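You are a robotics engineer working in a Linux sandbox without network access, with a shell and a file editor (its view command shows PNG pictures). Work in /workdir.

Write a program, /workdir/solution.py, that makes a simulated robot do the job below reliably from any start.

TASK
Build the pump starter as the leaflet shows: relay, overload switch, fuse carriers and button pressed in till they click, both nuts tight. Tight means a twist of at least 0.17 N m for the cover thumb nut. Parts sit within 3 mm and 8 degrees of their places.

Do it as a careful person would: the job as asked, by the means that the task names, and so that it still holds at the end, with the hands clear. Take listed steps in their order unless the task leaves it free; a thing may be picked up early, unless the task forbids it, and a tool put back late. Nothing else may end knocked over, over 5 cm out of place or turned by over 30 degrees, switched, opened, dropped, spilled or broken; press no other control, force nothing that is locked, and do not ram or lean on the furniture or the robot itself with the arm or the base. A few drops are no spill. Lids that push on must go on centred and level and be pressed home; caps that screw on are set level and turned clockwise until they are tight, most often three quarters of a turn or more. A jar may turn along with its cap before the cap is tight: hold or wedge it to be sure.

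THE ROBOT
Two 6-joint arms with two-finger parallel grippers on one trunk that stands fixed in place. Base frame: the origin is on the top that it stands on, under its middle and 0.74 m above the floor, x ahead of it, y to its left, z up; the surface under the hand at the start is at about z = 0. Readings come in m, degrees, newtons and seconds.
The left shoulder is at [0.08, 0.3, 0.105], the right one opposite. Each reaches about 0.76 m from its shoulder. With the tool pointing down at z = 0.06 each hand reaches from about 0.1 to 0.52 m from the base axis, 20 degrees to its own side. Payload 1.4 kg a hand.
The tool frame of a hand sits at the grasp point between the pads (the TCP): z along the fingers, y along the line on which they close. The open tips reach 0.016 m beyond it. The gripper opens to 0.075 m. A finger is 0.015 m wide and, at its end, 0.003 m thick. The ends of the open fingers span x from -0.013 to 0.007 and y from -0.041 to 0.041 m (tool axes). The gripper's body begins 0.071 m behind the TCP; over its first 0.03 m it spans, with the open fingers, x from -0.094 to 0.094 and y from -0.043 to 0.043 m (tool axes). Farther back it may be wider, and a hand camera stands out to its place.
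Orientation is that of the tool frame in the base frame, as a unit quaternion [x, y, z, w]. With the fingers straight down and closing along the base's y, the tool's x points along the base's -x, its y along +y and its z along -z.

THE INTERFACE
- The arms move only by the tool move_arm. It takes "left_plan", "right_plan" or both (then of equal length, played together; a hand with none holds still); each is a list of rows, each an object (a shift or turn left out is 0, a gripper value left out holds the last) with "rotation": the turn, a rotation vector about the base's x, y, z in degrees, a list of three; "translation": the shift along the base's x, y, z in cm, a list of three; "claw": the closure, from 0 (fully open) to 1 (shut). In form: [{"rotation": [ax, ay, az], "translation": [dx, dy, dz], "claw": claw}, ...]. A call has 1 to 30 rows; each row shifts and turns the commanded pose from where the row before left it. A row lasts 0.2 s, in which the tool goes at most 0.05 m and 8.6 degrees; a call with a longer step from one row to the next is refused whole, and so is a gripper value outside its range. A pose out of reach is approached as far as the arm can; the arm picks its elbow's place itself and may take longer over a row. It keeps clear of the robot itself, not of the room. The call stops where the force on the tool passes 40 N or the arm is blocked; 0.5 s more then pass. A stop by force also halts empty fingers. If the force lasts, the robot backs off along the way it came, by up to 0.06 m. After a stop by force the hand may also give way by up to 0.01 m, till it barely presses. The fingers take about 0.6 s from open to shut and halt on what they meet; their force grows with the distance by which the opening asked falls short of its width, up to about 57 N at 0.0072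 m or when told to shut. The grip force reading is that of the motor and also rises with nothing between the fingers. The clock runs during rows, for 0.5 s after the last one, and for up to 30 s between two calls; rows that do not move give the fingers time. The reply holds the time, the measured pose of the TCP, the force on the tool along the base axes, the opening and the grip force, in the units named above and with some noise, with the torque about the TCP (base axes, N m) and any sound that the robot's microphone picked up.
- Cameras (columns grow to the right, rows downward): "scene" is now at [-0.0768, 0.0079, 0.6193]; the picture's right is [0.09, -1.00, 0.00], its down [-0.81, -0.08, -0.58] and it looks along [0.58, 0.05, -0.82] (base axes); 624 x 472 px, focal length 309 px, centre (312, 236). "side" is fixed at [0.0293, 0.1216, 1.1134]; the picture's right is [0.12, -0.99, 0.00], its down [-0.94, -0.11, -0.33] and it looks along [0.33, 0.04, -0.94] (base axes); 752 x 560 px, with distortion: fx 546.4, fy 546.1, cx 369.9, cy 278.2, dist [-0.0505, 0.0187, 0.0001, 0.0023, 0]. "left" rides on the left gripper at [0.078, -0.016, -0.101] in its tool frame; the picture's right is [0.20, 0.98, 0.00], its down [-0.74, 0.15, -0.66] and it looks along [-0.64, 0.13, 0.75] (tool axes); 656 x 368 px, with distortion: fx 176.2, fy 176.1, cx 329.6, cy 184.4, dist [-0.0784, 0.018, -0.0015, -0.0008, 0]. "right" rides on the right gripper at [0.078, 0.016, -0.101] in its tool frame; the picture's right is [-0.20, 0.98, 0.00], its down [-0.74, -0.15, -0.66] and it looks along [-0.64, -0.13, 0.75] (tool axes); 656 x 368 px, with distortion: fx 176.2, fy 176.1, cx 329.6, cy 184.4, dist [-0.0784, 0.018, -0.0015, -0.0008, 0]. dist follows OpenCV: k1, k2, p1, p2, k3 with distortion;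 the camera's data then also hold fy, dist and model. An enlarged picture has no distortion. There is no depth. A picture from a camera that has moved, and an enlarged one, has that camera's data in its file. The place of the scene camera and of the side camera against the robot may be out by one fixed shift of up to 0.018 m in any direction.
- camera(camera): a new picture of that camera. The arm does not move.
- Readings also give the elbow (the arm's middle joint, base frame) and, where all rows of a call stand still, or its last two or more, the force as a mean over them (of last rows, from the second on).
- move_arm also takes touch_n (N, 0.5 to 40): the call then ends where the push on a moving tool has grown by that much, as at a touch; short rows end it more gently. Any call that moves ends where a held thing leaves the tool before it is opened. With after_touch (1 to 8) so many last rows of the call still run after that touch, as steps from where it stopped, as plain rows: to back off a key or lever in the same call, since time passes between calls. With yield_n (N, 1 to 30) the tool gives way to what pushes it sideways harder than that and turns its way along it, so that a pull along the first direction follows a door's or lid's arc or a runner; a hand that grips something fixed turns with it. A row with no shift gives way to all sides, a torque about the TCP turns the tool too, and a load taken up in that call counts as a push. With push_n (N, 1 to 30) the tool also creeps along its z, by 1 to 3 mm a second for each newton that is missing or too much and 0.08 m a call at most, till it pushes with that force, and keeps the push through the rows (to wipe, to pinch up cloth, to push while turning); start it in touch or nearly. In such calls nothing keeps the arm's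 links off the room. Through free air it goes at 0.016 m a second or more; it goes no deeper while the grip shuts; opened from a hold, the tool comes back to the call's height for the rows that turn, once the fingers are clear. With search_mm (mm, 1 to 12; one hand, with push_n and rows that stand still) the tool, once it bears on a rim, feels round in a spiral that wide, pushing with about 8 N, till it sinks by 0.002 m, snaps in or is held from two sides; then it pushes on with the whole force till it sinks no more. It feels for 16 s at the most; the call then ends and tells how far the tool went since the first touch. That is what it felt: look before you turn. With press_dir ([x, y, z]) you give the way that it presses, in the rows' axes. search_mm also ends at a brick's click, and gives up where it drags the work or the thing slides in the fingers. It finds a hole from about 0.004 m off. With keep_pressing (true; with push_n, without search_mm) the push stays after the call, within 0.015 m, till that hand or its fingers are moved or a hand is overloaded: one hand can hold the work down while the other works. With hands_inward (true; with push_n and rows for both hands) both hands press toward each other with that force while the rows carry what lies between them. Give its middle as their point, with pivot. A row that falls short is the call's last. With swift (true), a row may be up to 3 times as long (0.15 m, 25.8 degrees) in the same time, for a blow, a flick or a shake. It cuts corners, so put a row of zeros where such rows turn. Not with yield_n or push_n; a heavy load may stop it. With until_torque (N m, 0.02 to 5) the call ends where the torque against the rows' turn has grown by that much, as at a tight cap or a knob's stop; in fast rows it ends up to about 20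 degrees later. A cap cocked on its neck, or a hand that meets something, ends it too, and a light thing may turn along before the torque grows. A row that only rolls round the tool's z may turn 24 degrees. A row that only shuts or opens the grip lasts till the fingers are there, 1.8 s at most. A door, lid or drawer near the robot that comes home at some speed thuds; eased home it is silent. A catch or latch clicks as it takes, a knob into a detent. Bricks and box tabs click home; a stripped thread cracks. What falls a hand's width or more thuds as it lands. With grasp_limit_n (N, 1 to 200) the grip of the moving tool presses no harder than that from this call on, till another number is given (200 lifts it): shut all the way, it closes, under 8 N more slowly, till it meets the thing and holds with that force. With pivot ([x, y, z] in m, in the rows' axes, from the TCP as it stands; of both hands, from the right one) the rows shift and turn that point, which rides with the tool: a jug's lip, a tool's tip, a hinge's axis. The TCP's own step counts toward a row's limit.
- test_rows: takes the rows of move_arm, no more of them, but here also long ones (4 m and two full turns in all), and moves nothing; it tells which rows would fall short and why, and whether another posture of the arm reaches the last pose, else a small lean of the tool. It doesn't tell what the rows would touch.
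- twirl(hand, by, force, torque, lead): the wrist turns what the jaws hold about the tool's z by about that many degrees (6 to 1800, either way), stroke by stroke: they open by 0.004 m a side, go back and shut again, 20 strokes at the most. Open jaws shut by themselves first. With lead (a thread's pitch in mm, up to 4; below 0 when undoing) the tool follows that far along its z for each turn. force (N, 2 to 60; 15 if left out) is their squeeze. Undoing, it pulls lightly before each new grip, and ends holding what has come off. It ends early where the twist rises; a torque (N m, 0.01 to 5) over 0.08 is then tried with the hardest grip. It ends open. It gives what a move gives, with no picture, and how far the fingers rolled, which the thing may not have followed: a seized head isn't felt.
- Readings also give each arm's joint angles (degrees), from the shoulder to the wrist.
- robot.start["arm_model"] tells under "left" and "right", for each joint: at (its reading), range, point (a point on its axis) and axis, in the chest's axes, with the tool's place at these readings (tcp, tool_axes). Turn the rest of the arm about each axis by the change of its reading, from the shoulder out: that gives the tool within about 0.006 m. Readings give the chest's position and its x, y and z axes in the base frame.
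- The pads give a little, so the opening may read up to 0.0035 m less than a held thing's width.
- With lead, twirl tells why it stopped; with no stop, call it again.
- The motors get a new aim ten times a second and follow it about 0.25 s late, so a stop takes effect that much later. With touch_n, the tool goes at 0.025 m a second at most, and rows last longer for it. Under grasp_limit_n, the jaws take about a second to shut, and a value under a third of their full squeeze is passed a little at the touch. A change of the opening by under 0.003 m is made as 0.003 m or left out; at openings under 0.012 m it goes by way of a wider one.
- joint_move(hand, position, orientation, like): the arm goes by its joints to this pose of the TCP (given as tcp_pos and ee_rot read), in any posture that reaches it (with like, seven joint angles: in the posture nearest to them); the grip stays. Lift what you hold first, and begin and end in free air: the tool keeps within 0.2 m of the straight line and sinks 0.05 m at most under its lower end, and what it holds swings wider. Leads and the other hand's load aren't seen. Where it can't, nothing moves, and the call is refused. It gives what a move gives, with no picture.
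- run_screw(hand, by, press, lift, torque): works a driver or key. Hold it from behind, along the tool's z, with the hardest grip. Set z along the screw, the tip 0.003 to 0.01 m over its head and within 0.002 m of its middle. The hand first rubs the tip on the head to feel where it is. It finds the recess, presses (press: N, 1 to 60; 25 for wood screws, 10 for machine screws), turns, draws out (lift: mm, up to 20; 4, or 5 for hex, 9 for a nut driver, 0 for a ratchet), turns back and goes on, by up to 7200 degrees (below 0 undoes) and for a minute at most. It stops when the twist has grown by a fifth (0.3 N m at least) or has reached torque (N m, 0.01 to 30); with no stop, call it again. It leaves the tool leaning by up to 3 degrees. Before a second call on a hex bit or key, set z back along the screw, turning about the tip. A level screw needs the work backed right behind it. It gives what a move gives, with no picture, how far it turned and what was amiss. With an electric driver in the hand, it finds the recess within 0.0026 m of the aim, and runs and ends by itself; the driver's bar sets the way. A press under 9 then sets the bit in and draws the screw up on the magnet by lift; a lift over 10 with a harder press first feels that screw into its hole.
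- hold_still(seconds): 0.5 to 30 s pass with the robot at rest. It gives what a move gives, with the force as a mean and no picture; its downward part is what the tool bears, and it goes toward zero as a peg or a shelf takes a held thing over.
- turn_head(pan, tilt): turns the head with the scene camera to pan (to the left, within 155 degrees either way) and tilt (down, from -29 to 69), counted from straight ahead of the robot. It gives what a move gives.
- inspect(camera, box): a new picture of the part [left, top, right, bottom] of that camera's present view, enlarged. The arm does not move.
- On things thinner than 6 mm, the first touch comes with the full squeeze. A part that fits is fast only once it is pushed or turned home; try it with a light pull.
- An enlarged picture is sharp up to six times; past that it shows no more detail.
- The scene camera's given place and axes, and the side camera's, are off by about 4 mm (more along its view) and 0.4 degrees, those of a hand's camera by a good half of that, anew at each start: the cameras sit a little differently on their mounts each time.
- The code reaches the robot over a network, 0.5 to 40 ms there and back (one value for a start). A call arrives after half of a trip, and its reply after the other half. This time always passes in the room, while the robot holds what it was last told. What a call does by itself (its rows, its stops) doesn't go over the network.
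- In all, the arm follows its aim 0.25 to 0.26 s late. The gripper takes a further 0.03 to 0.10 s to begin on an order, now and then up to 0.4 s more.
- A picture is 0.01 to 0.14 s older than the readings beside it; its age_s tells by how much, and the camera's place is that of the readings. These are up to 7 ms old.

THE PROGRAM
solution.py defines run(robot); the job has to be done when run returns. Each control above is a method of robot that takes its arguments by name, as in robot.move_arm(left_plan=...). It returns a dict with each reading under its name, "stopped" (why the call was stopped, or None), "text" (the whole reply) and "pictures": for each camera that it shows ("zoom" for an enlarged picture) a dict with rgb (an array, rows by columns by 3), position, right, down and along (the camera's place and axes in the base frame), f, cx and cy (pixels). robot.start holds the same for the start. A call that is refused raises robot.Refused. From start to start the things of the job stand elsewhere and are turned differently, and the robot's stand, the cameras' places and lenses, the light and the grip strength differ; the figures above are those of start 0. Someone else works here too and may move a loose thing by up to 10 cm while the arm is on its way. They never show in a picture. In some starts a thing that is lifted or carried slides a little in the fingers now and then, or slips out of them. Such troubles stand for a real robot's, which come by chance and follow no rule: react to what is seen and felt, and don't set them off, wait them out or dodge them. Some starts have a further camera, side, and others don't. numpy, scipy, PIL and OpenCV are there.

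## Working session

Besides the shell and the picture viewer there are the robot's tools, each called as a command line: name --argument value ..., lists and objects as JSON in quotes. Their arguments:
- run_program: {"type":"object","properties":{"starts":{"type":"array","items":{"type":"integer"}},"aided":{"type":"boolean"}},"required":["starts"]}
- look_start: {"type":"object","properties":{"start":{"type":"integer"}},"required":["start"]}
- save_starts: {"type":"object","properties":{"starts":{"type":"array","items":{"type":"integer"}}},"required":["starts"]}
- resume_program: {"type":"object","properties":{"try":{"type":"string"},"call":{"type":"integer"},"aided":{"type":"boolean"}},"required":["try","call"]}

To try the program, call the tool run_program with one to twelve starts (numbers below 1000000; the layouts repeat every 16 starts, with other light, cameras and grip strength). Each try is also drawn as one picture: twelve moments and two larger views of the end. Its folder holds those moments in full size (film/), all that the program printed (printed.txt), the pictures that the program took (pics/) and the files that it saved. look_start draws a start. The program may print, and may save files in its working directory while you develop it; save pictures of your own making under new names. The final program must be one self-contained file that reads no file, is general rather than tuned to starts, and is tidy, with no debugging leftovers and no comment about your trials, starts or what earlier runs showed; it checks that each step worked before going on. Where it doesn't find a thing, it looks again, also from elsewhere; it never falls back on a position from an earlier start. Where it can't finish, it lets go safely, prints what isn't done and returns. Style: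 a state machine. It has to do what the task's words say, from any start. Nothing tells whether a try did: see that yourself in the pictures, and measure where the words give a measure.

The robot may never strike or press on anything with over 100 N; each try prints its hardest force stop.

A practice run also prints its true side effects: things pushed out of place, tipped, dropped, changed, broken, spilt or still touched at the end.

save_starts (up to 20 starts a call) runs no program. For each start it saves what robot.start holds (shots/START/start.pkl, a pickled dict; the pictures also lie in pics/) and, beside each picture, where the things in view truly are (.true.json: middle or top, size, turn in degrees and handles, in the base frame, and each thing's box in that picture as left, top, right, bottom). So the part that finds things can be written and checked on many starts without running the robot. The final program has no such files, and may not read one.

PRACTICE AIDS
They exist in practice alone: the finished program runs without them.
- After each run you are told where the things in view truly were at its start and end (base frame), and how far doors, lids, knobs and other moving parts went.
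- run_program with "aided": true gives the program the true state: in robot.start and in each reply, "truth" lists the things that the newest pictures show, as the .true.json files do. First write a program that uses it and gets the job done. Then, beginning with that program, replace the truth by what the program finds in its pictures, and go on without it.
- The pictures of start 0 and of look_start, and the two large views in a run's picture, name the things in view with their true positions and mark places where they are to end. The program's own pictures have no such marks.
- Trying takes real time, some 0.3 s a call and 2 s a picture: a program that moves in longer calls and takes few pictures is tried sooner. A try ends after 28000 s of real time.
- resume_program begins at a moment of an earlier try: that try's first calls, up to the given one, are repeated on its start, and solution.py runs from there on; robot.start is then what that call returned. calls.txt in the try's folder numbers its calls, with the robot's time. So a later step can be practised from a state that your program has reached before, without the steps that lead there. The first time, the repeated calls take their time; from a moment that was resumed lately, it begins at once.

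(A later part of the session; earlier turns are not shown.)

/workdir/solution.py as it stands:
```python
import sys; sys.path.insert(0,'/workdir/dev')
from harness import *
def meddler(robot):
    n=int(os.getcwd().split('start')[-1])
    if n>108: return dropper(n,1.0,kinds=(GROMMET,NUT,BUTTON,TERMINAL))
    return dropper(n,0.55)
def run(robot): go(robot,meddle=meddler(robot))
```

run_program --starts '[102,103,107,108,110,111,112,115,116,122]'

```text
start 102: the program ran to its end; ended at 1412 s after 828 calls; force stops 0; side effects: none; picture: runs/043_start102/film.png
truly, at the start (base frame, m): run capacitor middle [0.154, 0.07, 0.031], turned 52.0 degrees; terminal block middle [0.404, 0.427, 0.011], turned -51.0 degrees; cable grommet middle [0.132, 0.209, 0.011], turned 86.0 degrees; cable grommet middle [0.37, 0.145, 0.011], turned 48.0 degrees; starter cover middle [0.387, -0.026, 0.032], turned -84.0 degrees; start relay middle [0.23, 0.343, 0.011], turned -125.0 degrees; overload switch middle [0.26, 0.459, 0.009], turned 98.0 degrees; fuse carrier middle [0.353, 0.325, 0.007], turned -168.0 degrees; fuse carrier middle [0.473, 0.516, 0.007], turned 120.0 degrees; cover thumb nut middle [0.373, 0.19, 0.009], turned 115.0 degrees; cover thumb nut middle [0.16, 0.139, 0.009], turned -109.0 degrees; stop button middle [0.213, -0.189, 0.008], turned -133.0 degrees; leaflet middle [0.578, 0.229, 0.133], turned -95.0 degrees
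truly, at the end (base frame, m): run capacitor middle [0.295, 0.234, 0.043], turned -38.0 degrees; terminal block middle [0.253, 0.221, 0.023], turned -90.0 degrees; cable grommet middle [0.219, 0.204, 0.028], turned -90.0 degrees; cable grommet middle [0.219, 0.238, 0.028], turned -90.0 degrees; starter cover middle [0.271, 0.191, 0.072], turned -90.0 degrees; start relay middle [0.296, 0.188, 0.031], turned 90.0 degrees; overload switch middle [0.297, 0.146, 0.032], turned 90.0 degrees; fuse carrier middle [0.247, 0.172, 0.027], turned 90.0 degrees; fuse carrier middle [0.247, 0.142, 0.028], turned -90.0 degrees; cover thumb nut middle [0.27, 0.123, 0.088], turned -48.0 degrees; cover thumb nut middle [0.27, 0.257, 0.088], turned 85.0 degrees; stop button middle [0.271, 0.191, 0.104], turned -12.0 degrees

start 103: the program ran to its end; ended at 1775 s after 943 calls; force stops 0; side effects: none; picture: runs/043_start103/film.png
truly, at the start (base frame, m): run capacitor middle [0.41, 0.034, 0.031], turned -83.0 degrees; terminal block middle [0.278, 0.013, 0.011], turned -70.0 degrees; cable grommet middle [0.194, 0.063, 0.011], turned -37.0 degrees; cable grommet middle [0.143, 0.034, 0.011], turned 77.0 degrees; starter cover middle [0.339, -0.37, 0.032], turned 145.0 degrees; start relay middle [0.498, 0.051, 0.011], turned 9.0 degrees; overload switch middle [0.488, -0.072, 0.009], turned 178.0 degrees; fuse carrier middle [0.309, 0.195, 0.007], turned -7.0 degrees; fuse carrier middle [0.326, 0.289, 0.007], turned 69.0 degrees; cover thumb nut middle [0.227, -0.052, 0.009], turned -153.0 degrees; cover thumb nut middle [0.41, -0.247, 0.009], turned 66.0 degrees; stop button middle [0.266, -0.104, 0.008], turned -103.0 degrees; leaflet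 middle [0.653, -0.037, 0.133], turned -89.0 degrees
truly, at the end (base frame, m): run capacitor middle [0.395, -0.066, 0.043], turned -141.0 degrees; terminal block middle [0.353, -0.079, 0.023], turned -90.0 degrees; cable grommet middle [0.318, -0.062, 0.028], turned -90.0 degrees; cable grommet middle [0.318, -0.096, 0.028], turned 90.0 degrees; starter cover middle [0.37, -0.109, 0.072], turned 90.0 degrees; start relay middle [0.396, -0.112, 0.031], turned -90.0 degrees; overload switch middle [0.397, -0.154, 0.032], turned -90.0 degrees; fuse carrier middle [0.347, -0.128, 0.027], turned -90.0 degrees; fuse carrier middle [0.347, -0.158, 0.028], turned 90.0 degrees; cover thumb nut middle [0.37, -0.177, 0.088], turned -156.0 degrees; cover thumb nut middle [0.37, -0.043, 0.088], turned -166.0 degrees; stop button middle [0.37, -0.109, 0.104], turned -90.0 degrees

start 107: the program ran to its end; ended at 1475 s after 887 calls; force stops 0; side effects: none; picture: runs/043_start107/film.png
truly, at the start (base frame, m): run capacitor middle [0.327, 0.072, 0.031], turned -44.0 degrees; terminal block middle [0.323, 0.021, 0.011], turned 0.0 degrees; cable grommet middle [0.168, -0.052, 0.011], turned -35.0 degrees; cable grommet middle [0.155, 0.093, 0.011], turned -121.0 degrees; starter cover middle [0.42, -0.434, 0.032], turned 176.0 degrees; start relay middle [0.284, -0.05, 0.011], turned -43.0 degrees; overload switch middle [0.271, -0.155, 0.009], turned 124.0 degrees; fuse carrier middle [0.198, -0.268, 0.007], turned 75.0 degrees; fuse carrier middle [0.371, 0.166, 0.007], turned 137.0 degrees; cover thumb nut middle [0.482, -0.145, 0.009], turned -129.0 degrees; cover thumb nut middle [0.496, -0.321, 0.009], turned -38.0 degrees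; stop button middle [0.259, -0.297, 0.008], turned -14.0 degrees; leaflet middle [0.68, -0.134, 0.133], turned -91.0 degrees
truly, at the end (base frame, m): run capacitor middle [0.395, -0.166, 0.043], turned -130.0 degrees; terminal block middle [0.353, -0.179, 0.023], turned -90.0 degrees; cable grommet middle [0.318, -0.162, 0.028], turned 90.0 degrees; cable grommet middle [0.319, -0.196, 0.028], turned -90.0 degrees; starter cover middle [0.37, -0.21, 0.072], turned -90.0 degrees; start relay middle [0.396, -0.213, 0.032], turned -90.0 degrees; overload switch middle [0.397, -0.254, 0.032], turned 89.0 degrees; fuse carrier middle [0.347, -0.258, 0.028], turned -90.0 degrees; fuse carrier middle [0.347, -0.228, 0.027], turned -90.0 degrees; cover thumb nut middle [0.37, -0.143, 0.088], turned -141.0 degrees; cover thumb nut middle [0.37, -0.277, 0.088], turned -66.0 degrees; stop button middle [0.37, -0.21, 0.104], turned -119.0 degrees

start 108: the program ran to its end; ended at 3006 s after 1396 calls; force stops 0; side effects: none; picture: runs/043_start108/film.png
truly, at the start (base frame, m): run capacitor middle [0.417, -0.074, 0.031], turned 92.0 degrees; terminal block middle [0.362, -0.028, 0.011], turned -71.0 degrees; cable grommet middle [0.274, 0.124, 0.011], turned 101.0 degrees; cable grommet middle [0.409, 0.149, 0.011], turned -120.0 degrees; starter cover middle [0.423, -0.478, 0.032], turned 177.0 degrees; start relay middle [0.263, -0.181, 0.011], turned 117.0 degrees; overload switch middle [0.252, 0.193, 0.009], turned 22.0 degrees; fuse carrier middle [0.201, -0.072, 0.007], turned 81.0 degrees; fuse carrier middle [0.162, -0.154, 0.007], turned 175.0 degrees; cover thumb nut middle [0.273, -0.281, 0.009], turned 144.0 degrees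; cover thumb nut middle [0.203, -0.391, 0.009], turned 30.0 degrees; stop button middle [0.535, -0.246, 0.008], turned 179.0 degrees; leaflet middle [0.68, -0.193, 0.133], turned -92.0 degrees
truly, at the end (base frame, m): run capacitor middle [0.395, -0.166, 0.043], turned -118.0 degrees; terminal block middle [0.353, -0.179, 0.023], turned 90.0 degrees; cable grommet middle [0.318, -0.162, 0.028], turned 90.0 degrees; cable grommet middle [0.318, -0.196, 0.028], turned 90.0 degrees; starter cover middle [0.369, -0.21, 0.072], turned -90.0 degrees; start relay middle [0.395, -0.212, 0.032], turned 90.0 degrees; overload switch middle [0.397, -0.254, 0.032], turned -91.0 degrees; fuse carrier middle [0.347, -0.228, 0.027], turned -90.0 degrees; fuse carrier middle [0.347, -0.258, 0.027], turned 90.0 degrees; cover thumb nut middle [0.37, -0.277, 0.088], turned 114.0 degrees; cover thumb nut middle [0.37, -0.143, 0.088], turned -51.0 degrees; stop button middle [0.575, -0.232, 0.014], turned 12.0 degrees

start 110: the program ran to its end; ended at 1659 s after 907 calls; force stops 0; side effects: none; picture: runs/043_start110/film.png
truly, at the start (base frame, m): run capacitor middle [0.466, 0.261, 0.031], turned 163.0 degrees; terminal block middle [0.108, 0.074, 0.011], turned -57.0 degrees; cable grommet middle [0.314, 0.184, 0.011], turned 38.0 degrees; cable grommet middle [0.367, 0.431, 0.011], turned 54.0 degrees; starter cover middle [0.304, -0.196, 0.032], turned -20.0 degrees; start relay middle [0.234, -0.07, 0.011], turned 87.0 degrees; overload switch middle [0.538, 0.267, 0.009], turned -33.0 degrees; fuse carrier middle [0.183, 0.276, 0.007], turned 59.0 degrees; fuse carrier middle [0.451, 0.048, 0.007], turned 167.0 degrees; cover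 thumb nut middle [0.268, -0.333, 0.009], turned -10.0 degrees; cover thumb nut middle [0.116, -0.003, 0.009], turned -17.0 degrees; stop button middle [0.169, 0.023, 0.008], turned 113.0 degrees; leaflet middle [0.629, -0.01, 0.133], turned -91.0 degrees
truly, at the end (base frame, m): run capacitor middle [0.345, 0.084, 0.043], turned 68.0 degrees; terminal block middle [0.303, 0.071, 0.023], turned -90.0 degrees; cable grommet middle [0.268, 0.054, 0.028], turned -89.0 degrees; cable grommet middle [0.268, 0.088, 0.028], turned -90.0 degrees; starter cover middle [0.32, 0.04, 0.072], turned -90.0 degrees; start relay middle [0.346, 0.038, 0.031], turned 90.0 degrees; overload switch middle [0.347, -0.004, 0.032], turned 90.0 degrees; fuse carrier middle [0.297, 0.022, 0.027], turned 90.0 degrees; fuse carrier middle [0.297, -0.008, 0.028], turned 90.0 degrees; cover thumb nut middle [0.32, -0.027, 0.088], turned -6.0 degrees; cover thumb nut middle [0.32, 0.107, 0.088], turned 2.0 degrees; stop button middle [0.32, 0.04, 0.104], turned 73.0 degrees

start 111: the program ran to its end; ended at 1894 s after 989 calls; force stops 0; side effects: none; picture: runs/043_start111/film.png
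truly, at the start (base frame, m): run capacitor middle [0.48, -0.137, 0.031], turned -33.0 degrees; terminal block middle [0.42, 0.106, 0.011], turned -101.0 degrees; cable grommet middle [0.258, 0.027, 0.011], turned -121.0 degrees; cable grommet middle [0.185, 0.172, 0.011], turned -54.0 degrees; starter cover middle [0.195, -0.154, 0.032], turned -102.0 degrees; start relay middle [0.464, -0.06, 0.011], turned -37.0 degrees; overload switch middle [0.305, 0.167, 0.009], turned -86.0 degrees; fuse carrier middle [0.454, 0.298, 0.007], turned 120.0 degrees; fuse carrier middle [0.354, 0.113, 0.007], turned -177.0 degrees; cover thumb nut middle [0.171, -0.004, 0.009], turned 126.0 degrees; cover thumb nut middle [0.423, -0.317, 0.009], turned 149.0 degrees; stop button middle [0.359, -0.405, 0.008], turned 74.0 degrees; leaflet middle [0.648, -0.196, 0.133], turned -85.0 degrees
truly, at the end (base frame, m): run capacitor middle [0.395, -0.066, 0.043], turned -16.0 degrees; terminal block middle [0.353, -0.079, 0.023], turned 89.0 degrees; cable grommet middle [0.319, -0.096, 0.028], turned -90.0 degrees; cable grommet middle [0.319, -0.062, 0.028], turned -90.0 degrees; starter cover middle [0.37, -0.111, 0.072], turned -90.0 degrees; start relay middle [0.396, -0.112, 0.031], turned -90.0 degrees; overload switch middle [0.397, -0.154, 0.032], turned -91.0 degrees; fuse carrier middle [0.347, -0.158, 0.028], turned 89.0 degrees; fuse carrier middle [0.347, -0.128, 0.027], turned -90.0 degrees; cover thumb nut middle [0.37, -0.177, 0.088], turned -58.0 degrees; cover thumb nut middle [0.37, -0.043, 0.088], turned 118.0 degrees; stop button middle [0.37, -0.111, 0.104], turned -134.0 degrees

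start 112: the program ran to its end; ended at 1773 s after 934 calls; force stops 0; side effects: none; picture: runs/043_start112/film.png
truly, at the start (base frame, m): run capacitor middle [0.505, 0.277, 0.031], turned 12.0 degrees; terminal block middle [0.397, 0.207, 0.011], turned 154.0 degrees; cable grommet middle [0.504, 0.134, 0.011], turned -146.0 degrees; cable grommet middle [0.459, 0.109, 0.011], turned 121.0 degrees; starter cover middle [0.24, -0.116, 0.032], turned -131.0 degrees; start relay middle [0.385, 0.335, 0.011], turned 153.0 degrees; overload switch middle [0.341, 0.422, 0.009], turned -15.0 degrees; fuse carrier middle [0.473, 0.224, 0.007], turned -145.0 degrees; fuse carrier middle [0.286, 0.261, 0.007], turned 115.0 degrees; cover thumb nut middle [0.394, 0.038, 0.009], turned -100.0 degrees; cover thumb nut middle [0.367, -0.025, 0.009], turned 103.0 degrees; stop button middle [0.194, 0.087, 0.008], turned 29.0 degrees; leaflet middle [0.523, -0.151, 0.133], turned -132.0 degrees
truly, at the end (base frame, m): run capacitor middle [0.374, 0.099, 0.043], turned -79.0 degrees; terminal block middle [0.335, 0.119, 0.023], turned -135.0 degrees; cable grommet middle [0.323, 0.155, 0.028], turned -134.0 degrees; cable grommet middle [0.299, 0.131, 0.028], turned -135.0 degrees; starter cover middle [0.325, 0.086, 0.072], turned -135.0 degrees; start relay middle [0.342, 0.065, 0.031], turned -135.0 degrees; overload switch middle [0.313, 0.035, 0.032], turned -135.0 degrees; fuse carrier middle [0.275, 0.067, 0.028], turned -135.0 degrees; fuse carrier middle [0.296, 0.088, 0.027], turned -135.0 degrees; cover thumb nut middle [0.373, 0.132, 0.088], turned 169.0 degrees; cover thumb nut middle [0.278, 0.037, 0.088], turned 6.0 degrees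; stop button middle [0.325, 0.086, 0.104], turned -90.0 degrees

start 115: the program ran to its end; ended at 1590 s after 849 calls; force stops 0; side effects: none; picture: runs/043_start115/film.png
truly, at the start (base frame, m): run capacitor middle [0.344, 0.104, 0.031], turned 129.0 degrees; terminal block middle [0.238, 0.162, 0.011], turned 76.0 degrees; cable grommet middle [0.236, 0.067, 0.011], turned -96.0 degrees; cable grommet middle [0.423, 0.165, 0.011], turned -131.0 degrees; starter cover middle [0.283, -0.498, 0.032], turned 158.0 degrees; start relay middle [0.139, 0.243, 0.011], turned -136.0 degrees; overload switch middle [0.472, 0.103, 0.009], turned 58.0 degrees; fuse carrier middle [0.258, -0.085, 0.007], turned 130.0 degrees; fuse carrier middle [0.248, 0.291, 0.007], turned 114.0 degrees; cover thumb nut middle [0.483, -0.223, 0.009], turned -142.0 degrees; cover thumb nut middle [0.275, -0.306, 0.009], turned 129.0 degrees; stop button middle [0.389, -0.298, 0.008], turned -119.0 degrees; leaflet middle [0.68, -0.16, 0.133], turned -93.0 degrees
truly, at the end (base frame, m): run capacitor middle [0.395, -0.066, 0.043], turned 117.0 degrees; terminal block middle [0.353, -0.079, 0.023], turned 90.0 degrees; cable grommet middle [0.319, -0.096, 0.028], turned -91.0 degrees; cable grommet middle [0.318, -0.062, 0.028], turned 90.0 degrees; starter cover middle [0.369, -0.111, 0.072], turned -90.0 degrees; start relay middle [0.396, -0.112, 0.031], turned 90.0 degrees; overload switch middle [0.397, -0.154, 0.032], turned -90.0 degrees; fuse carrier middle [0.347, -0.158, 0.027], turned -90.0 degrees; fuse carrier middle [0.347, -0.128, 0.027], turned -90.0 degrees; cover thumb nut middle [0.37, -0.043, 0.088], turned -124.0 degrees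; cover thumb nut middle [0.37, -0.177, 0.088], turned 0.0 degrees; stop button middle [0.369, -0.111, 0.104], turned -118.0 degrees

start 116: the program ran to its end; ended at 1693 s after 905 calls; force stops 0; side effects: none; picture: runs/043_start116/film.png
truly, at the start (base frame, m): run capacitor middle [0.127, -0.022, 0.031], turned -112.0 degrees; terminal block middle [0.393, 0.12, 0.011], turned -119.0 degrees; cable grommet middle [0.091, 0.167, 0.011], turned -133.0 degrees; cable grommet middle [0.199, -0.024, 0.011], turned 23.0 degrees; starter cover middle [0.359, -0.362, 0.032], turned 3.0 degrees; start relay middle [0.241, 0.374, 0.011], turned 36.0 degrees; overload switch middle [0.48, 0.185, 0.009], turned -15.0 degrees; fuse carrier middle [0.309, 0.299, 0.007], turned -113.0 degrees; fuse carrier middle [0.136, 0.224, 0.007], turned -90.0 degrees; cover thumb nut middle [0.325, -0.209, 0.009], turned -43.0 degrees; cover thumb nut middle [0.164, -0.436, 0.009], turned -45.0 degrees; stop button middle [0.181, -0.381, 0.008], turned 93.0 degrees; leaflet middle [0.619, -0.081, 0.133], turned -87.0 degrees
truly, at the end (base frame, m): run capacitor middle [0.345, -0.016, 0.043], turned -170.0 degrees; terminal block middle [0.303, -0.029, 0.023], turned 90.0 degrees; cable grommet middle [0.268, -0.012, 0.028], turned -90.0 degrees; cable grommet middle [0.269, -0.046, 0.028], turned 90.0 degrees; starter cover middle [0.32, -0.06, 0.072], turned 90.0 degrees; start relay middle [0.346, -0.062, 0.031], turned -90.0 degrees; overload switch middle [0.347, -0.104, 0.032], turned 90.0 degrees; fuse carrier middle [0.297, -0.078, 0.027], turned 90.0 degrees; fuse carrier middle [0.297, -0.108, 0.027], turned 91.0 degrees; cover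 thumb nut middle [0.32, 0.007, 0.088], turned -45.0 degrees; cover thumb nut middle [0.32, -0.127, 0.088], turned 163.0 degrees; stop button middle [0.32, -0.06, 0.104], turned -149.0 degrees

start 122: the program ran to its end; ended at 1797 s after 949 calls; force stops 0; side effects: none; picture: runs/043_start122/film.png
truly, at the start (base frame, m): run capacitor middle [0.369, 0.087, 0.031], turned -11.0 degrees; terminal block middle [0.499, 0.011, 0.011], turned -14.0 degrees; cable grommet middle [0.123, 0.075, 0.011], turned 73.0 degrees; cable grommet middle [0.337, 0.222, 0.011], turned -135.0 degrees; starter cover middle [0.372, -0.371, 0.032], turned -98.0 degrees; start relay middle [0.498, -0.132, 0.011], turned -19.0 degrees; overload switch middle [0.377, 0.019, 0.009], turned -99.0 degrees; fuse carrier middle [0.259, 0.083, 0.007], turned 57.0 degrees; fuse carrier middle [0.354, 0.317, 0.007], turned -49.0 degrees; cover thumb nut middle [0.186, -0.076, 0.009], turned -68.0 degrees; cover thumb nut middle [0.504, -0.242, 0.009], turned 7.0 degrees; stop button middle [0.396, -0.244, 0.008], turned -165.0 degrees; leaflet middle [0.685, -0.186, 0.133], turned -90.0 degrees
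truly, at the end (base frame, m): run capacitor middle [0.395, -0.066, 0.043], turned -71.0 degrees; terminal block middle [0.353, -0.079, 0.023], turned -90.0 degrees; cable grommet middle [0.318, -0.062, 0.028], turned 90.0 degrees; cable grommet middle [0.318, -0.096, 0.028], turned 90.0 degrees; starter cover middle [0.371, -0.111, 0.072], turned -90.0 degrees; start relay middle [0.396, -0.112, 0.031], turned -90.0 degrees; overload switch middle [0.397, -0.154, 0.032], turned 90.0 degrees; fuse carrier middle [0.347, -0.158, 0.027], turned 90.0 degrees; fuse carrier middle [0.347, -0.128, 0.027], turned 90.0 degrees; cover thumb nut middle [0.37, -0.177, 0.088], turned 170.0 degrees; cover thumb nut middle [0.37, -0.043, 0.088], turned -21.0 degrees; stop button middle [0.371, -0.111, 0.104], turned 75.0 degrees
```

```bash
cd /workdir; ls; cat build.sh; cat sum.sh; cat brief.sh; wc -l src/*.py; ls runs 2>/dev/null | tail
```

```text
__pycache__
brief.sh
build.sh
ctx.sh
dev
dev.sh
ev.sh
keep
mont.py
pics
runs
shots
show.sh
solution.py
src
start0
sum.sh
#!/bin/bash
cd /workdir; python - <<'P'
import glob
open('solution.py','w').write('\n\n\n'.join(open(f).read().strip('\n') for f in sorted(glob.glob('src/*.py')))+'\n')
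P
python -m py_compile solution.py && wc -l solution.py
#!/bin/bash
for d in /workdir/runs/$1_*; do echo "== $(basename $d): $(grep -c 'in place' $d/printed.txt) placed; $(grep END $d/printed.txt)"; grep -v '^ ' $d/printed.txt | grep -E 'Setback|Not done|slipped|put back|again|Error|Traceback' | grep -v 'stopped: the held thing left the tool$' | cut -c1-130 | sed 's/has slipped out of the fingers/slipped/' | uniq -c | tr -s ' ' | tr '\n' ';'; echo; done
#!/bin/bash
# brief.sh RUN 'from text' 'to text' [kindpattern]
awk -v a="$2" -v b="$3" '$0~a{f=1} f{print} f&&$0~b{exit}' /workdir/runs/$1/printed.txt | grep -E "^\[|fit [0-9_]*(${4:-.})|Setback|STAGED|heard|^The" | grep -v CHOOSE | sed 's/^\[\([0-9]*\)\] [0-9]*s/\1/; s/^ #\([0-9]*\) .*\(heard.*\)/#\1 \2/; s/ *fit \([0-9]*_[0-9]\)_\([a-z]*\) \([0-9.]*\) .*/(\1 \2 \3)/; s/  */ /g; s/cost /c/; s/final False/nf/; s/final True/F/' | cut -c1-${W:-90} | tr '\n' ';' | fold -w 6000; echo
   116 src/a_maths.py
   129 src/b_solids.py
   176 src/c_models.py
   233 src/d_vision.py
   123 src/e_kinematics.py
   219 src/f_search.py
   281 src/g_robot.py
   417 src/h_bench.py
   241 src/i_plan.py
   467 src/j_job.py
  2402 total
043_start102
043_start103
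043_start107
043_start108
043_start110
043_start111
043_start112
043_start115
043_start116
043_start122
```

```bash
cd /workdir; ./sum.sh 043 | cut -c1-900; ./brief.sh 043_start108 "APPROACH button" XXX butto | cut -c1-6000
```

```text
== 043_start102: 12 placed; END 2156s calls 828
 1 The terminal block slipped.; 1 The overload switch slipped.; 1 The fuse carrier slipped.; 1 The grommet slipped.; 2 The thumb nut slipped.;
== 043_start103: 12 placed; END 2630s calls 943
 1 The terminal block slipped.; 1 The relay slipped.; 1 The fuse carrier slipped.; 1 The grommet slipped.; 1 The cover slipped.; 1 The thumb nut slipped.; 1 The button slipped.;
== 043_start107: 12 placed; END 2206s calls 887
 1 The relay slipped.; 2 The fuse carrier slipped.; 1 The grommet slipped.; 1 The cover slipped.; 2 The thumb nut slipped.;
== 043_start108: 11 placed; END 4323s calls 1396
 1 The overload switch slipped.; 2 The fuse carrier slipped.; 1 The grommet slipped.; 1 Setback: the fingers missed the grommet; 1 The cover slipped.; 1 The button slipped.; 4 Setback: there is no way to bring the button to its place; 1 Not done: button.;
== 043_start110: 12 placed; END 2486s calls 907
 1 The terminal block slipped.; 2 The grommet slipped.; 2 The thumb nut slipped.; 1 The button slipped.;
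== 043_start111: 12 placed; END 2720s calls 989
 1 The terminal block slipped.; 1 Setback: the fingers missed the terminal block; 2 The grommet slipped.; 1 The thumb nut slipped.; 1 Setback: the fingers missed the thumb nut; 1 The thumb nut slipped.; 1 The button slipped.;
== 043_start112: 12 placed; END 2699s calls 934
 1 The terminal block slipped.; 1 The grommet slipped.; 1 The thumb nut slipped.; 2 The thumb nut can't be made out in the fingers, and is put back.; 1 The thumb nut slipped.; 1 The button slipped.;
== 043_start115: 12 placed; END 2379s calls 849
 1 The terminal block slipped.; 2 The grommet slipped.; 2 The thumb nut slipped.; 1 The button slipped.;
== 043_start116: 12 placed; END 2567s calls 905
 1 The terminal block slipped.; 2 The grommet slipped.; 2 The thumb nut slipped.; 1 The button slipped.;
== 043_start122: 12 placed; END 2623s calls 949
 1 The terminal block slipped.; 2 The grommet slipped.; 2 The thumb nut slipped.;
785 APPROACH button right c9 F tilt 12;(0790_4 butto 0.90);790 GRIP button ;(0795_5 butto 0.73);(0795_6 butto 0.80);795 PRESENT button right c8 F tilt 11; STAGED DROP button [ 524. -235. 230.] [ 38. 148. 230.];#797 heard: thud;Setback: the right arm was stopped: the held thing left the tool;798 RECOVER button ;The button has slipped out of the fingers.;802 LOOK_ROUND button ;822 APPROACH button right c41 nf tilt 114;(0830_7 butto 0.32);832 LOOK_ROUND button ;848 APPROACH button right c43 nf tilt 122;(0854_8 butto 0.52);856 LOOK_ROUND button ;872 APPROACH button right c46 nf tilt 58;(0878_9 butto 0.45);880 LOOK_ROUND button ;889 APPROACH button right c36 nf tilt 114;(0895_0 butto 0.52);897 LOOK_ROUND button ;913 APPROACH button right c30 nf tilt 37;(0919_1 butto 0.40);921 LOOK_ROUND button ;944 APPROACH button right c53 nf tilt 114;(0952_2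 butto 0.34);954 LOOK_ROUND button ;987 APPROACH button right c29 nf tilt 46;(0995_3 butto 0.35);997 LOOK_ROUND button ;1027 APPROACH button right c29 nf tilt 46;(1035_4 butto 0.47);1037 LOOK_ROUND button ;1053 APPROACH button right c35 nf tilt 37;(1059_5 butto 0.40);1061 LOOK_ROUND button ;Setback: there is no way to bring the button to its place;1085 RECOVER button ;1087 LOOK_ROUND button ;1103 APPROACH button right c42 nf tilt 122;(1109_6 butto 0.49);1111 LOOK_ROUND button ;1117 APPROACH button right c45 nf tilt 66;(1123_7 butto 0.35);1125 LOOK_ROUND button ;1132 APPROACH button right c33 nf tilt 66;(1138_8 butto 0.52);1140 LOOK_ROUND button ;1146 APPROACH button right c49 nf tilt 58;(1152_9 butto 0.49);1154 LOOK_ROUND button ;1158 APPROACH button right c50 nf tilt 66;(1164_0 butto 0.38);1166 LOOK_ROUND button ;1170 APPROACH button right c33 nf tilt 46;(1176_1 butto 0.50);1178 LOOK_ROUND button ;1182 APPROACH button right c34 nf tilt 53;(1188_2 butto 0.37);1190 LOOK_ROUND button ;1194 APPROACH button right c35 nf tilt 46;(1200_3 butto 0.46);1202 LOOK_ROUND button ;1206 APPROACH button right c40 nf tilt 53;(1212_4 butto 0.38);1214 LOOK_ROUND button ;Setback: there is no way to bring the button to its place;1218 RECOVER button ;1220 LOOK_ROUND button ;1222 APPROACH button right c43 nf tilt 66;(1228_5 butto 0.39);1230 LOOK_ROUND button ;1234 APPROACH button right c43 nf tilt 58;(1240_6 butto 0.51);1242 LOOK_ROUND button ;1246 APPROACH button right c50 nf tilt 66;(1252_7 butto 0.39);1254 LOOK_ROUND button ;1258 APPROACH button right c49 nf tilt 58;(1264_8 butto 0.49);1266 LOOK_ROUND button ;1270 APPROACH button right c32 nf tilt 46;(1276_9 butto 0.53);1278 LOOK_ROUND button ;1282 APPROACH button right c35 nf tilt 46;(1288_0 butto 0.46);1290 LOOK_ROUND button ;1294 APPROACH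 button right c41 nf tilt 53;(1300_1 butto 0.38);1302 LOOK_ROUND button ;Setback: there is no way to bring the button to its place;1306 RECOVER button ;1308 LOOK_ROUND button ;1310 APPROACH button right c43 nf tilt 66;(1316_2 butto 0.31);1318 LOOK_ROUND button ;1322 APPROACH button right c44 nf tilt 58;(1328_3 butto 0.52);1330 LOOK_ROUND button ;1334 APPROACH button right c50 nf tilt 66;(1340_4 butto 0.29);1342 LOOK_ROUND button ;1346 APPROACH button right c49 nf tilt 58;(1352_5 butto 0.50);1354 LOOK_ROUND button ;1358 APPROACH button right c31 nf tilt 46;(1364_6 butto 0.54);1366 LOOK_ROUND button ;1370 APPROACH button right c36 nf tilt 42;(1376_7 butto 0.49);1378 LOOK_ROUND button ;1382 APPROACH button right c40 nf tilt 53;(1388_8 butto 0.28);1390 LOOK_ROUND button ;Setback: there is no way to bring the button to its place;1394 RECOVER button ;1396 GIVE_UP button ;1396 LET_GO [] ;1396 FINISH [] ;
```

```bash
cd /workdir; cat src/j_job.py
```

```text
# --------------------------------------------------------------------------------------------
# The job
# --------------------------------------------------------------------------------------------

ASIDE = ((0, 0), (0, 0), (1.5, 0), (-1.5, 0), (0, 1.4), (0, -1.4), (0, 0), (2.7, 0), (-2.7, 0), (0, 2.5), (0, -2.5))
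# How a grommet goes into its notch: its lean, and how far onward and how deep its first corner is.
HOOK_WAY = ((14, -2.8, -6.5), (14, -2.8, 2.8), (14, 4.5, 2.8), (7, 4.5, 3.5), (0, 4, 6), (0, 0, 11))
HEAD_AIMS = ((0, 0), (35, 0), (-35, 0), (0, -18), (0, 12))
MOST_STATES, MOST_SETBACKS, MOST_STROKES, MOST_TURNS = 150, 10, 120, 12
NUT_PITCH, NUT_START, NUT_TORQUE = 1.0, 6.0, 0.3


class Job:
    """The state machine. Each state is a method that gives the next state, or None at the end.

    Once a part has been left in its seat, sequel is the state to go on with after a setback.
    """

    def __init__(self, robot):
        self.robot = robot
        self.bench = Bench(robot, [step.kind for step in STEPS])
        self.todo = list(STEPS)
        self.part = self.transfer = self.arm = self.taken_at = self.goal = None
        self.begin_step()

    def begin_step(self):
        self.shunned, self.sequel = [], None
        self.states = self.setbacks = self.tries = self.strokes = self.stops = self.turns = 0

    @property
    def step(self):
        return self.todo[0]

    def run(self, state):
        while state:
            self.states += 1
            if self.todo and (self.states > MOST_STATES or self.setbacks > MOST_SETBACKS):
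                state = self.give_up
            try:
                state = state()
            except (Setback, self.robot.Refused, ValueError) as trouble:
                print(f"Setback: {trouble}")
                self.setbacks += 1
                state = self.recover if self.todo else self.let_go if self.setbacks < 5 else None

    # Getting ready

    def survey(self):
        """Gets the arms out of the way and finds the housing and the parts."""
        bench = self.bench
        for arm in bench.arms:
            bench.swing_back(arm)
        for aim in HEAD_AIMS:
            bench.head.face(*aim)
            if bench.find_housing():
                bench.find_surroundings()
                bench.search(bench.head)
                return self.calibrate
        raise Setback("the housing is not in sight")

    def calibrate(self):
        for arm in self.bench.arms:
            if not arm.model.ready and not self.bench.calibrate(arm):
                raise Setback(f"the {arm.side} hand's camera doesn't find the housing")
        return self.choose

    # Fetching a part

    def candidates(self):
        return [part for part in self.bench.loose() if part.kind is self.step.kind and part.known]

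    def choose(self):
        """Decides on the next carry."""
        if not self.todo:
            return self.finish
        bench, step = self.bench, self.step
        carrier = next((arm for arm in bench.arms if arm.held), None)
        parts = [carrier.held] if carrier else self.candidates()
        if not parts:
            return self.look_round
        for arm in bench.arms:
            if arm is not carrier:
                arm.forget_local()
        for slack in (0.0, 0.7, 1.4, 2.5, 4.0):
            transfers = [Route(bench, step, part, carrier, self.shunned, slack).first_transfer() for part in parts]
            options = [(transfer, part) for transfer, part in zip(transfers, parts) if transfer]
            if options:
                self.transfer, self.part = min(options, key=lambda option: option[0].cost)
                self.arm = self.transfer.arm
                return self.approach if not carrier else self.present if self.transfer.final else self.set_down
        if carrier:
            return self.put_back
        self.shunned.clear()
        for part in parts:
            part.lose()
        raise Setback(f"there is no way to bring the {step.kind.name} to its place")

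    def look_round(self):
        """Looks for a missing part with the head and the hands' cameras; next time, also for one that has tumbled."""
        bench = self.bench
        for arm in bench.arms:
            bench.park(arm)
        for aim in HEAD_AIMS:
            bench.head.face(*aim)
            bench.search(bench.head)
            if self.candidates():
                return self.choose
        for arm in bench.arms:
            for joints in bench.viewpoints(arm, 5):
                bench.travel(arm, joints, berth=45)
                bench.search(arm)
                if self.candidates():
                    return self.choose
        for part in bench.loose():
            if part.kind is self.step.kind:
                part.lose(tumbled=True)
        self.setbacks += 2
        raise Setback(f"no {self.step.kind.name} is in sight")

    def approach(self):
        """Goes over the part and measures it from there."""
        bench, arm, part, transfer = self.bench, self.arm, self.part, self.transfer
        bench.rise(arm)
        arm.open(transfer.width + transfer.spread)
        expected = part.pose
        bench.hover(arm, expected @ transfer.grasp, HOVER)
        bench.search(arm)
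        if not (part.known and bench.examine(arm, part)):
            self.shun(expected)
            return self.choose
        tool = part.pose @ transfer.grasp
        joints = arm.joints_for(tool)
        if (norm(part.pose[:3, 3] - expected[:3, 3]) > 15 or joint_room(joints) < 2
                or norm(turn_between(expected, part.pose)) > 25
                or arm_room(arm, joints, arm.gap, bench.obstacles(arm, part), 2.0) < 1 - transfer.slack):
            return self.choose
        return self.grip

    def shun(self, pose):
        """Makes the present hold at this pose of the part less welcome from now on."""
        self.shunned.append((self.arm, pose @ self.transfer.grasp))

    def take_hold(self):
        """Shuts the fingers on the part and makes sure by their gap that they have it."""
        arm, part = self.arm, self.part
        arm.squeeze(part.kind.squeeze)
        if not -5 < arm.gap - self.transfer.width < 2:
            raise Setback(f"the fingers missed the {part.kind.name}")
        arm.held, arm.grip, arm.grip_merit = part, squared(part.kind, inv(arm.tool) @ part.pose), 0.0

    def grip(self):
        """Takes the part up and measures how it sits in the fingers."""
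        bench, arm, part = self.bench, self.arm, self.part
        tool = self.taken_at = part.pose @ self.transfer.grasp
        arm.move(shift(z=PICK_LIFT - 8) @ tool, within=4)
        arm.move(tool, 10, within=1.5)
        self.take_hold()
        arm.move(shift(z=PICK_LIFT) @ arm.tool, 10)
        if bench.sight_load(arm):
            return self.choose
        print(f"The {part.kind.name} can't be made out in the fingers, and is put back.")
        self.shun(part.pose)
        return self.leave(tool)

    def put_back(self):
        """Leaves the part where it was taken up."""
        self.shunned.append((self.arm, self.taken_at))
        self.bench.rise(self.arm)
        self.bench.hover(self.arm, self.taken_at, HOVER)
        return self.leave(self.taken_at)

    def set_down(self):
        """Leaves the part on the mat, to take it up again another way."""
        bench, arm, target = self.bench, self.arm, self.transfer.target
        arm.forget_local()
        bench.hover(arm, leaning(target @ inv(arm.grip), target) @ target @ inv(arm.grip), HOVER)
        bench.search(arm)
        if self.has_shifted() or bench.is_taken(target, self.part):
            return self.choose
        return self.leave(leaning(target @ inv(arm.grip), target) @ target @ inv(arm.grip))

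    def leave(self, tool):
        """Lowers the tool to a pose in which its load stands on the mat, and lets go of that."""
        bench, arm, part = self.bench, self.arm, self.part
        arm.move(shift(z=4) @ tool, 15)
        arm.settle()
        arm.open(arm.gap + self.transfer.spread)
        arm.held = None
        part.place(settled(part.kind, arm.tool @ arm.grip))
        arm.move(shift(z=PICK_LIFT) @ arm.tool, 15)
        bench.examine(arm, part)
        return self.choose

    def has_shifted(self):
        """Measures the load anew; tells whether it sits otherwise than this carry was planned for."""
        self.bench.sight_load(self.arm)
        change = self.transfer.grasp @ self.arm.grip
        return norm(change[:3, 3]) > 3 or norm(turn_between(np.eye(4), change)) > 6

    # Putting a part in

    def tool_for(self, pose, height=0.0):
        """The tool's pose that has the held part so high above a pose."""
        return shift(z=height) @ pose @ inv(self.arm.grip)

    def height(self):
        """How far the held part is above its seat."""
        return (self.arm.tool @ self.arm.grip)[2, 3] - self.transfer.target[2, 3]

    def present(self):
        """Brings the part to just above its seat."""
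        bench, arm, step, target = self.bench, self.arm, self.step, self.transfer.target
        arm.forget_local()
        bench.hover(arm, self.tool_for(target), (step.lift + 25, step.lift + 12, step.lift))
        bench.sight_landmark(arm, learn=True)
        if self.has_shifted():
            return self.choose
        if step.kind is not NUT:
            arm.move(self.tool_for(target, step.lift), within=1.5)
            arm.move(self.tool_for(target, step.entry + (9 if step.kind is GROMMET else 5)), 8)
        return self.aim

    def aim(self):
        """Measures the seat and the load from close by. Each new try aims a little to another side."""
        arm = self.arm
        if self.step.kind is NUT:
            self.transfer.target = self.find_stud()
        else:
            self.bench.sight_landmark(arm)
        if self.has_shifted():
            return self.withdraw
        along, across = ASIDE[self.tries % len(ASIDE)]
        closing = arm.tool[:3, 1] * (1, 1, 0)
        self.goal = shift(*(along * np.cross(closing, Z) + across * closing)) @ self.transfer.target
        self.tries += 1
        arm.clicked = False
        return self.hook if self.step.kind is GROMMET else self.thread if self.step.kind is NUT else self.insert

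    def line_up(self, pose):
        """Brings the held part to a pose in free air, until its foot is closely over the spot."""
        arm, (x, _, z) = self.arm, self.step.kind.half
        foot = [(0, 0, -z)] if self.step.kind.round else [(-x, 0, -z), (x, 0, -z)]
        for count in range(7):
            miss = apply(arm.tool @ arm.grip, foot) - apply(pose, foot)
            if norm(miss[:, :2], axis=1).max() < 0.5 + 0.08 * count and np.abs(miss[:, 2]).max() < 1.6:
                break
            arm.move(blend(arm.tool, self.tool_for(pose), 0.85), 1.5)

    def insert(self):
        """Lowers the part gently, and tells by its height whether it has gone in."""
        entry, springy = self.step.entry, self.step.finish == "click"
        self.line_up(shift(z=entry + 2.5) @ self.goal)
        self.arm.move(self.tool_for(self.goal, entry - 7.5), 1.2)
        if entry - 4 < self.height() < entry + (0.3 if springy else -1.2):
            self.arm.sink(9)
        if self.height() > entry - (1.5 if springy else 4):
            return self.retry
        return getattr(self, self.step.finish)

    def hook(self):
        """Starts a grommet by one corner, which slides to the notch's side before it is set upright."""
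        arm, entry = self.arm, self.step.entry

        def leaning_by(side, angle, onward, depth):
            corner = shift(*CORE * (side, 1, 1))
            return self.goal @ shift(side * onward, 0, entry - depth) @ corner @ ry(side * angle) @ inv(corner)

        ways = np.array([[leaning_by(side * (-1) ** self.tries, *place) for place in HOOK_WAY] for side in (1, -1)])
        above, hooked, *rest = max(ways, key=lambda way: min(4, *joint_room(arm.joints_for(self.tool_for(way)))))
        self.line_up(above)
        arm.move(self.tool_for(hooked), 1.2)
        if self.height() > entry + 0.3:
            arm.sink(5)
        if self.height() > entry + 0.8:
            return self.retry
        arm.follow(arm.line(*map(self.tool_for, rest)), 1.2)
        return self.seat if self.height() < entry - 5 else self.retry

    def retry(self):
        """Lifts the part off its seat for another try."""
        step = self.step
        self.arm.ease_off(step.entry + (9 if step.kind is GROMMET else 5) - self.height())
        if self.tries % len(ASIDE) == 0:
            raise Setback(f"the {step.kind.name} doesn't go into its seat")
        return self.aim

    def withdraw(self):
        self.arm.move(shift(z=self.step.lift - self.height()) @ self.arm.tool, 8)
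        return self.choose

    def seat(self):
        """Bears down on a part that has only to stand in its seat, a little harder each time."""
        for below in (5, 16, 28):
            self.arm.sink(max((self.arm.aimed @ self.arm.grip - self.transfer.target)[2, 3] + below, 1))
            if self.height() < 2.5:
                return self.release
        return self.retry

    def click(self):
        """Pushes the part home, harder each time. If no click is heard, a light pull tells whether it is fast."""
        arm = self.arm
        for force in (16, 24, 30):
            if not arm.clicked:
                arm.press(force)
        if not arm.clicked and self.height() < 2:
            before = self.height()
            arm.move(shift(z=10) @ arm.tool, 2)
            arm.clicked = self.height() < before + 2
        return self.release if arm.clicked else self.retry

    def release(self):
        """Lets go of the part in its seat, upright and with no strain on the arm."""
        arm, part = self.arm, self.part
        if norm((arm.tool - arm.aimed)[:3, 3]) > 2.5:
            arm.ease_off(-1)
        if angle_between((arm.tool @ arm.grip)[:3, 2], Z) > 2.5:
            arm.move(self.tool_for(self.goal), 2)
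        arm.open(self.transfer.width + SEAT_SPREAD)
        arm.held, part.fitted = None, True
        part.place(self.transfer.target)
        self.sequel = self.check
        return self.sequel

    def check(self):
        """Lifts the hand and looks whether the part sits; if it stands high, it is taken again."""
        bench, arm, part = self.bench, self.arm, self.part
        arm.move(shift(z=24) @ arm.tool, 10)
        part.fitted = part.kind is not COVER
        bench.sight_landmark(arm)
        part.fitted = True
        merit, pose = bench.sight_fitted(arm, part, (0.6, 0.6, 3))
        high = pose[2, 3] - part.pose[2, 3] > (4.5 if arm.clicked else 3.0)
        if merit > SURE and part.kind is not NUT and (high or angle_between(pose[:3, 2], Z) > 7):
            print(f"The {part.kind.name} isn't down in its seat, and is taken again.")
            part.place(pose)
            arm.move(pose @ self.transfer.grasp, 6, within=1.5)
            part.fitted, self.sequel = False, None
            self.take_hold()
            arm.clicked &= not high
            return getattr(self, self.step.finish)
        print(f"The {part.kind.name} is in place.")
        self.todo.pop(0)
        self.begin_step()
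        return self.choose

    # Screwing a nut down

    def find_stud(self):
        """Measures the nut's seat, with the nut held to where it doesn't hide the stud from the camera."""
        arm, seat = self.arm, self.transfer.target
        away = (arm.tool @ arm.grip - arm.pose)[:2, 3]
        steepness = (arm.pose - arm.tool @ arm.grip)[2, 3] / norm(away)
        aside = np.clip(20 - (self.step.lift - 8) / steepness, 0, 14) * away / norm(away)
        arm.move(shift(*aside) @ self.tool_for(seat, self.step.lift), 10)
        return self.bench.sight_stud(arm, seat)

    def thread(self):
        """Lowers the nut over the stud's tip, and lets it settle on the start of the thread."""
        arm, part = self.arm, self.part
        self.line_up(shift(z=self.step.entry + 2.5) @ self.goal)
        arm.move(self.tool_for(self.goal, NUT_START - 1), 1.2)
        if self.height() > NUT_START + 2:
            arm.sink(7)
        if self.height() > NUT_START + 2.5:
            return self.retry
        if norm((arm.tool - arm.aimed)[:3, 3]) > 2.5:
            arm.ease_off(0)
        arm.open(self.transfer.width + STROKE_SPREAD)
        arm.held, part.fitted = None, True
        part.place(shift(z=NUT_START) @ self.transfer.target)
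        self.strokes = self.stops = self.turns = 0
        self.sequel = self.tighten
        return self.sequel

    def arc(self, end, sink=0.0):
        """Joint readings that turn the hand about the nut to this angle from where it set it on."""
        arm, grasp = self.arm, self.transfer.grasp
        start = turn_between(self.part.pose @ grasp, arm.tool)[2]
        angles = np.linspace(start, end, int(abs(end - start) / 7.5) + 2)[1:]
        return arm.line(*(self.part.pose @ shift(z=-sink) @ rz(angle) @ grasp for angle in angles))

    def tighten(self):
        """One stroke. The nut is tight when the torque has ended two running and it is down on the cover."""
        bench, arm, part, transfer = self.bench, self.arm, self.part, self.transfer
        cloud = bench.obstacles(arm, part)
        back, onward = stroke_range(bench, arm, part.pose @ transfer.grasp, part.pose, arm.gap, cloud)
        arm.follow(self.arc(back))
        if self.strokes % 3 == 0:
            merit, pose = bench.sight_fitted(arm, part, (1.5, 1.5, 0.5))
            if merit > SURE:
                part.place(shift(*(pose - part.pose)[:2, 3]) @ part.pose)
        height = part.pose[2, 3] - transfer.target[2, 3]
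        if self.stops >= 2 and height < 2.5:
            arm.follow(self.arc(0))
            self.sequel = self.check
            return self.sequel
        if self.strokes >= MOST_STROKES or self.turns > MOST_TURNS or self.stops > 5:
            return self.give_up
        arm.move(part.pose @ rz(back) @ transfer.grasp, within=1.5)
        arm.squeeze(part.kind.squeeze)
        if arm.gap < transfer.width - 5:
            self.sequel = None
            part.lose(tumbled=True)
            raise Setback("the thumb nut isn't on its stud")
        rows = arm.rows(self.arc(-onward, 4.0 * (self.strokes < 2)), 20, 4.1 if height < 1 or self.stops else 8.3)
        stopped = "torque" in (arm.send(rows, until_torque=NUT_TORQUE)["stopped"] or "")
        turns = (back - turn_between(part.pose @ transfer.grasp, arm.tool)[2]) / 360
        part.place(shift(z=-min(NUT_PITCH * turns, height)) @ part.pose)
        self.strokes, self.turns, self.stops = self.strokes + 1, self.turns + turns, self.stops + 1 if stopped else 0
        self.states -= 1
        arm.open(transfer.width + STROKE_SPREAD)
        return self.tighten

    # Setbacks, and the end

    def recover(self):
        """Takes stock after a setback: lifts the hand clear and checks what it holds."""
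        bench, arm, part = self.bench, self.arm, self.part
        if not bench.housing.known:
            return self.survey
        if arm is None:
            return self.calibrate
        if arm.held:
            arm.squeeze(part.kind.squeeze)
            if arm.gap < self.transfer.width - 6:
                print(f"The {part.kind.name} has slipped out of the fingers.")
                part.lose(tumbled=True)
                arm.held = None
        elif not part.fitted and norm((part.pose - arm.tool)[:3, 3]) < 50:
            part.lose(tumbled=True)
        self.shun(self.transfer.target if arm.held else part.pose)
        if not arm.held:
            arm.open(max(arm.gap, self.transfer.width + SEAT_SPREAD))
        if self.sequel:
            return self.sequel
        bench.rise(arm)
        bench.search(arm)
        return self.choose

    def give_up(self):
        print("Not done: " + ", ".join(step.kind.name for step in self.todo) + ".")
        self.todo, self.setbacks = [], 0
        return self.let_go

    def let_go(self):
        """Puts a held part back where it was taken up or, failing that, down on what is under it."""
        arm = self.arm
        if arm and arm.held and self.setbacks < 2:
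            self.put_back()
        elif arm and arm.held:
            for _ in range(4):
                if arm.press(6):
                    break
            arm.open(arm.gap + SEAT_SPREAD)
            arm.held = None
            arm.move(shift(z=PICK_LIFT) @ arm.tool, 10)
        return self.finish

    def finish(self):
        for arm in self.bench.arms:
            self.bench.rise(arm)
            self.bench.park(arm)


def run(robot):
    job = Job(robot)
    job.run(job.survey)
```

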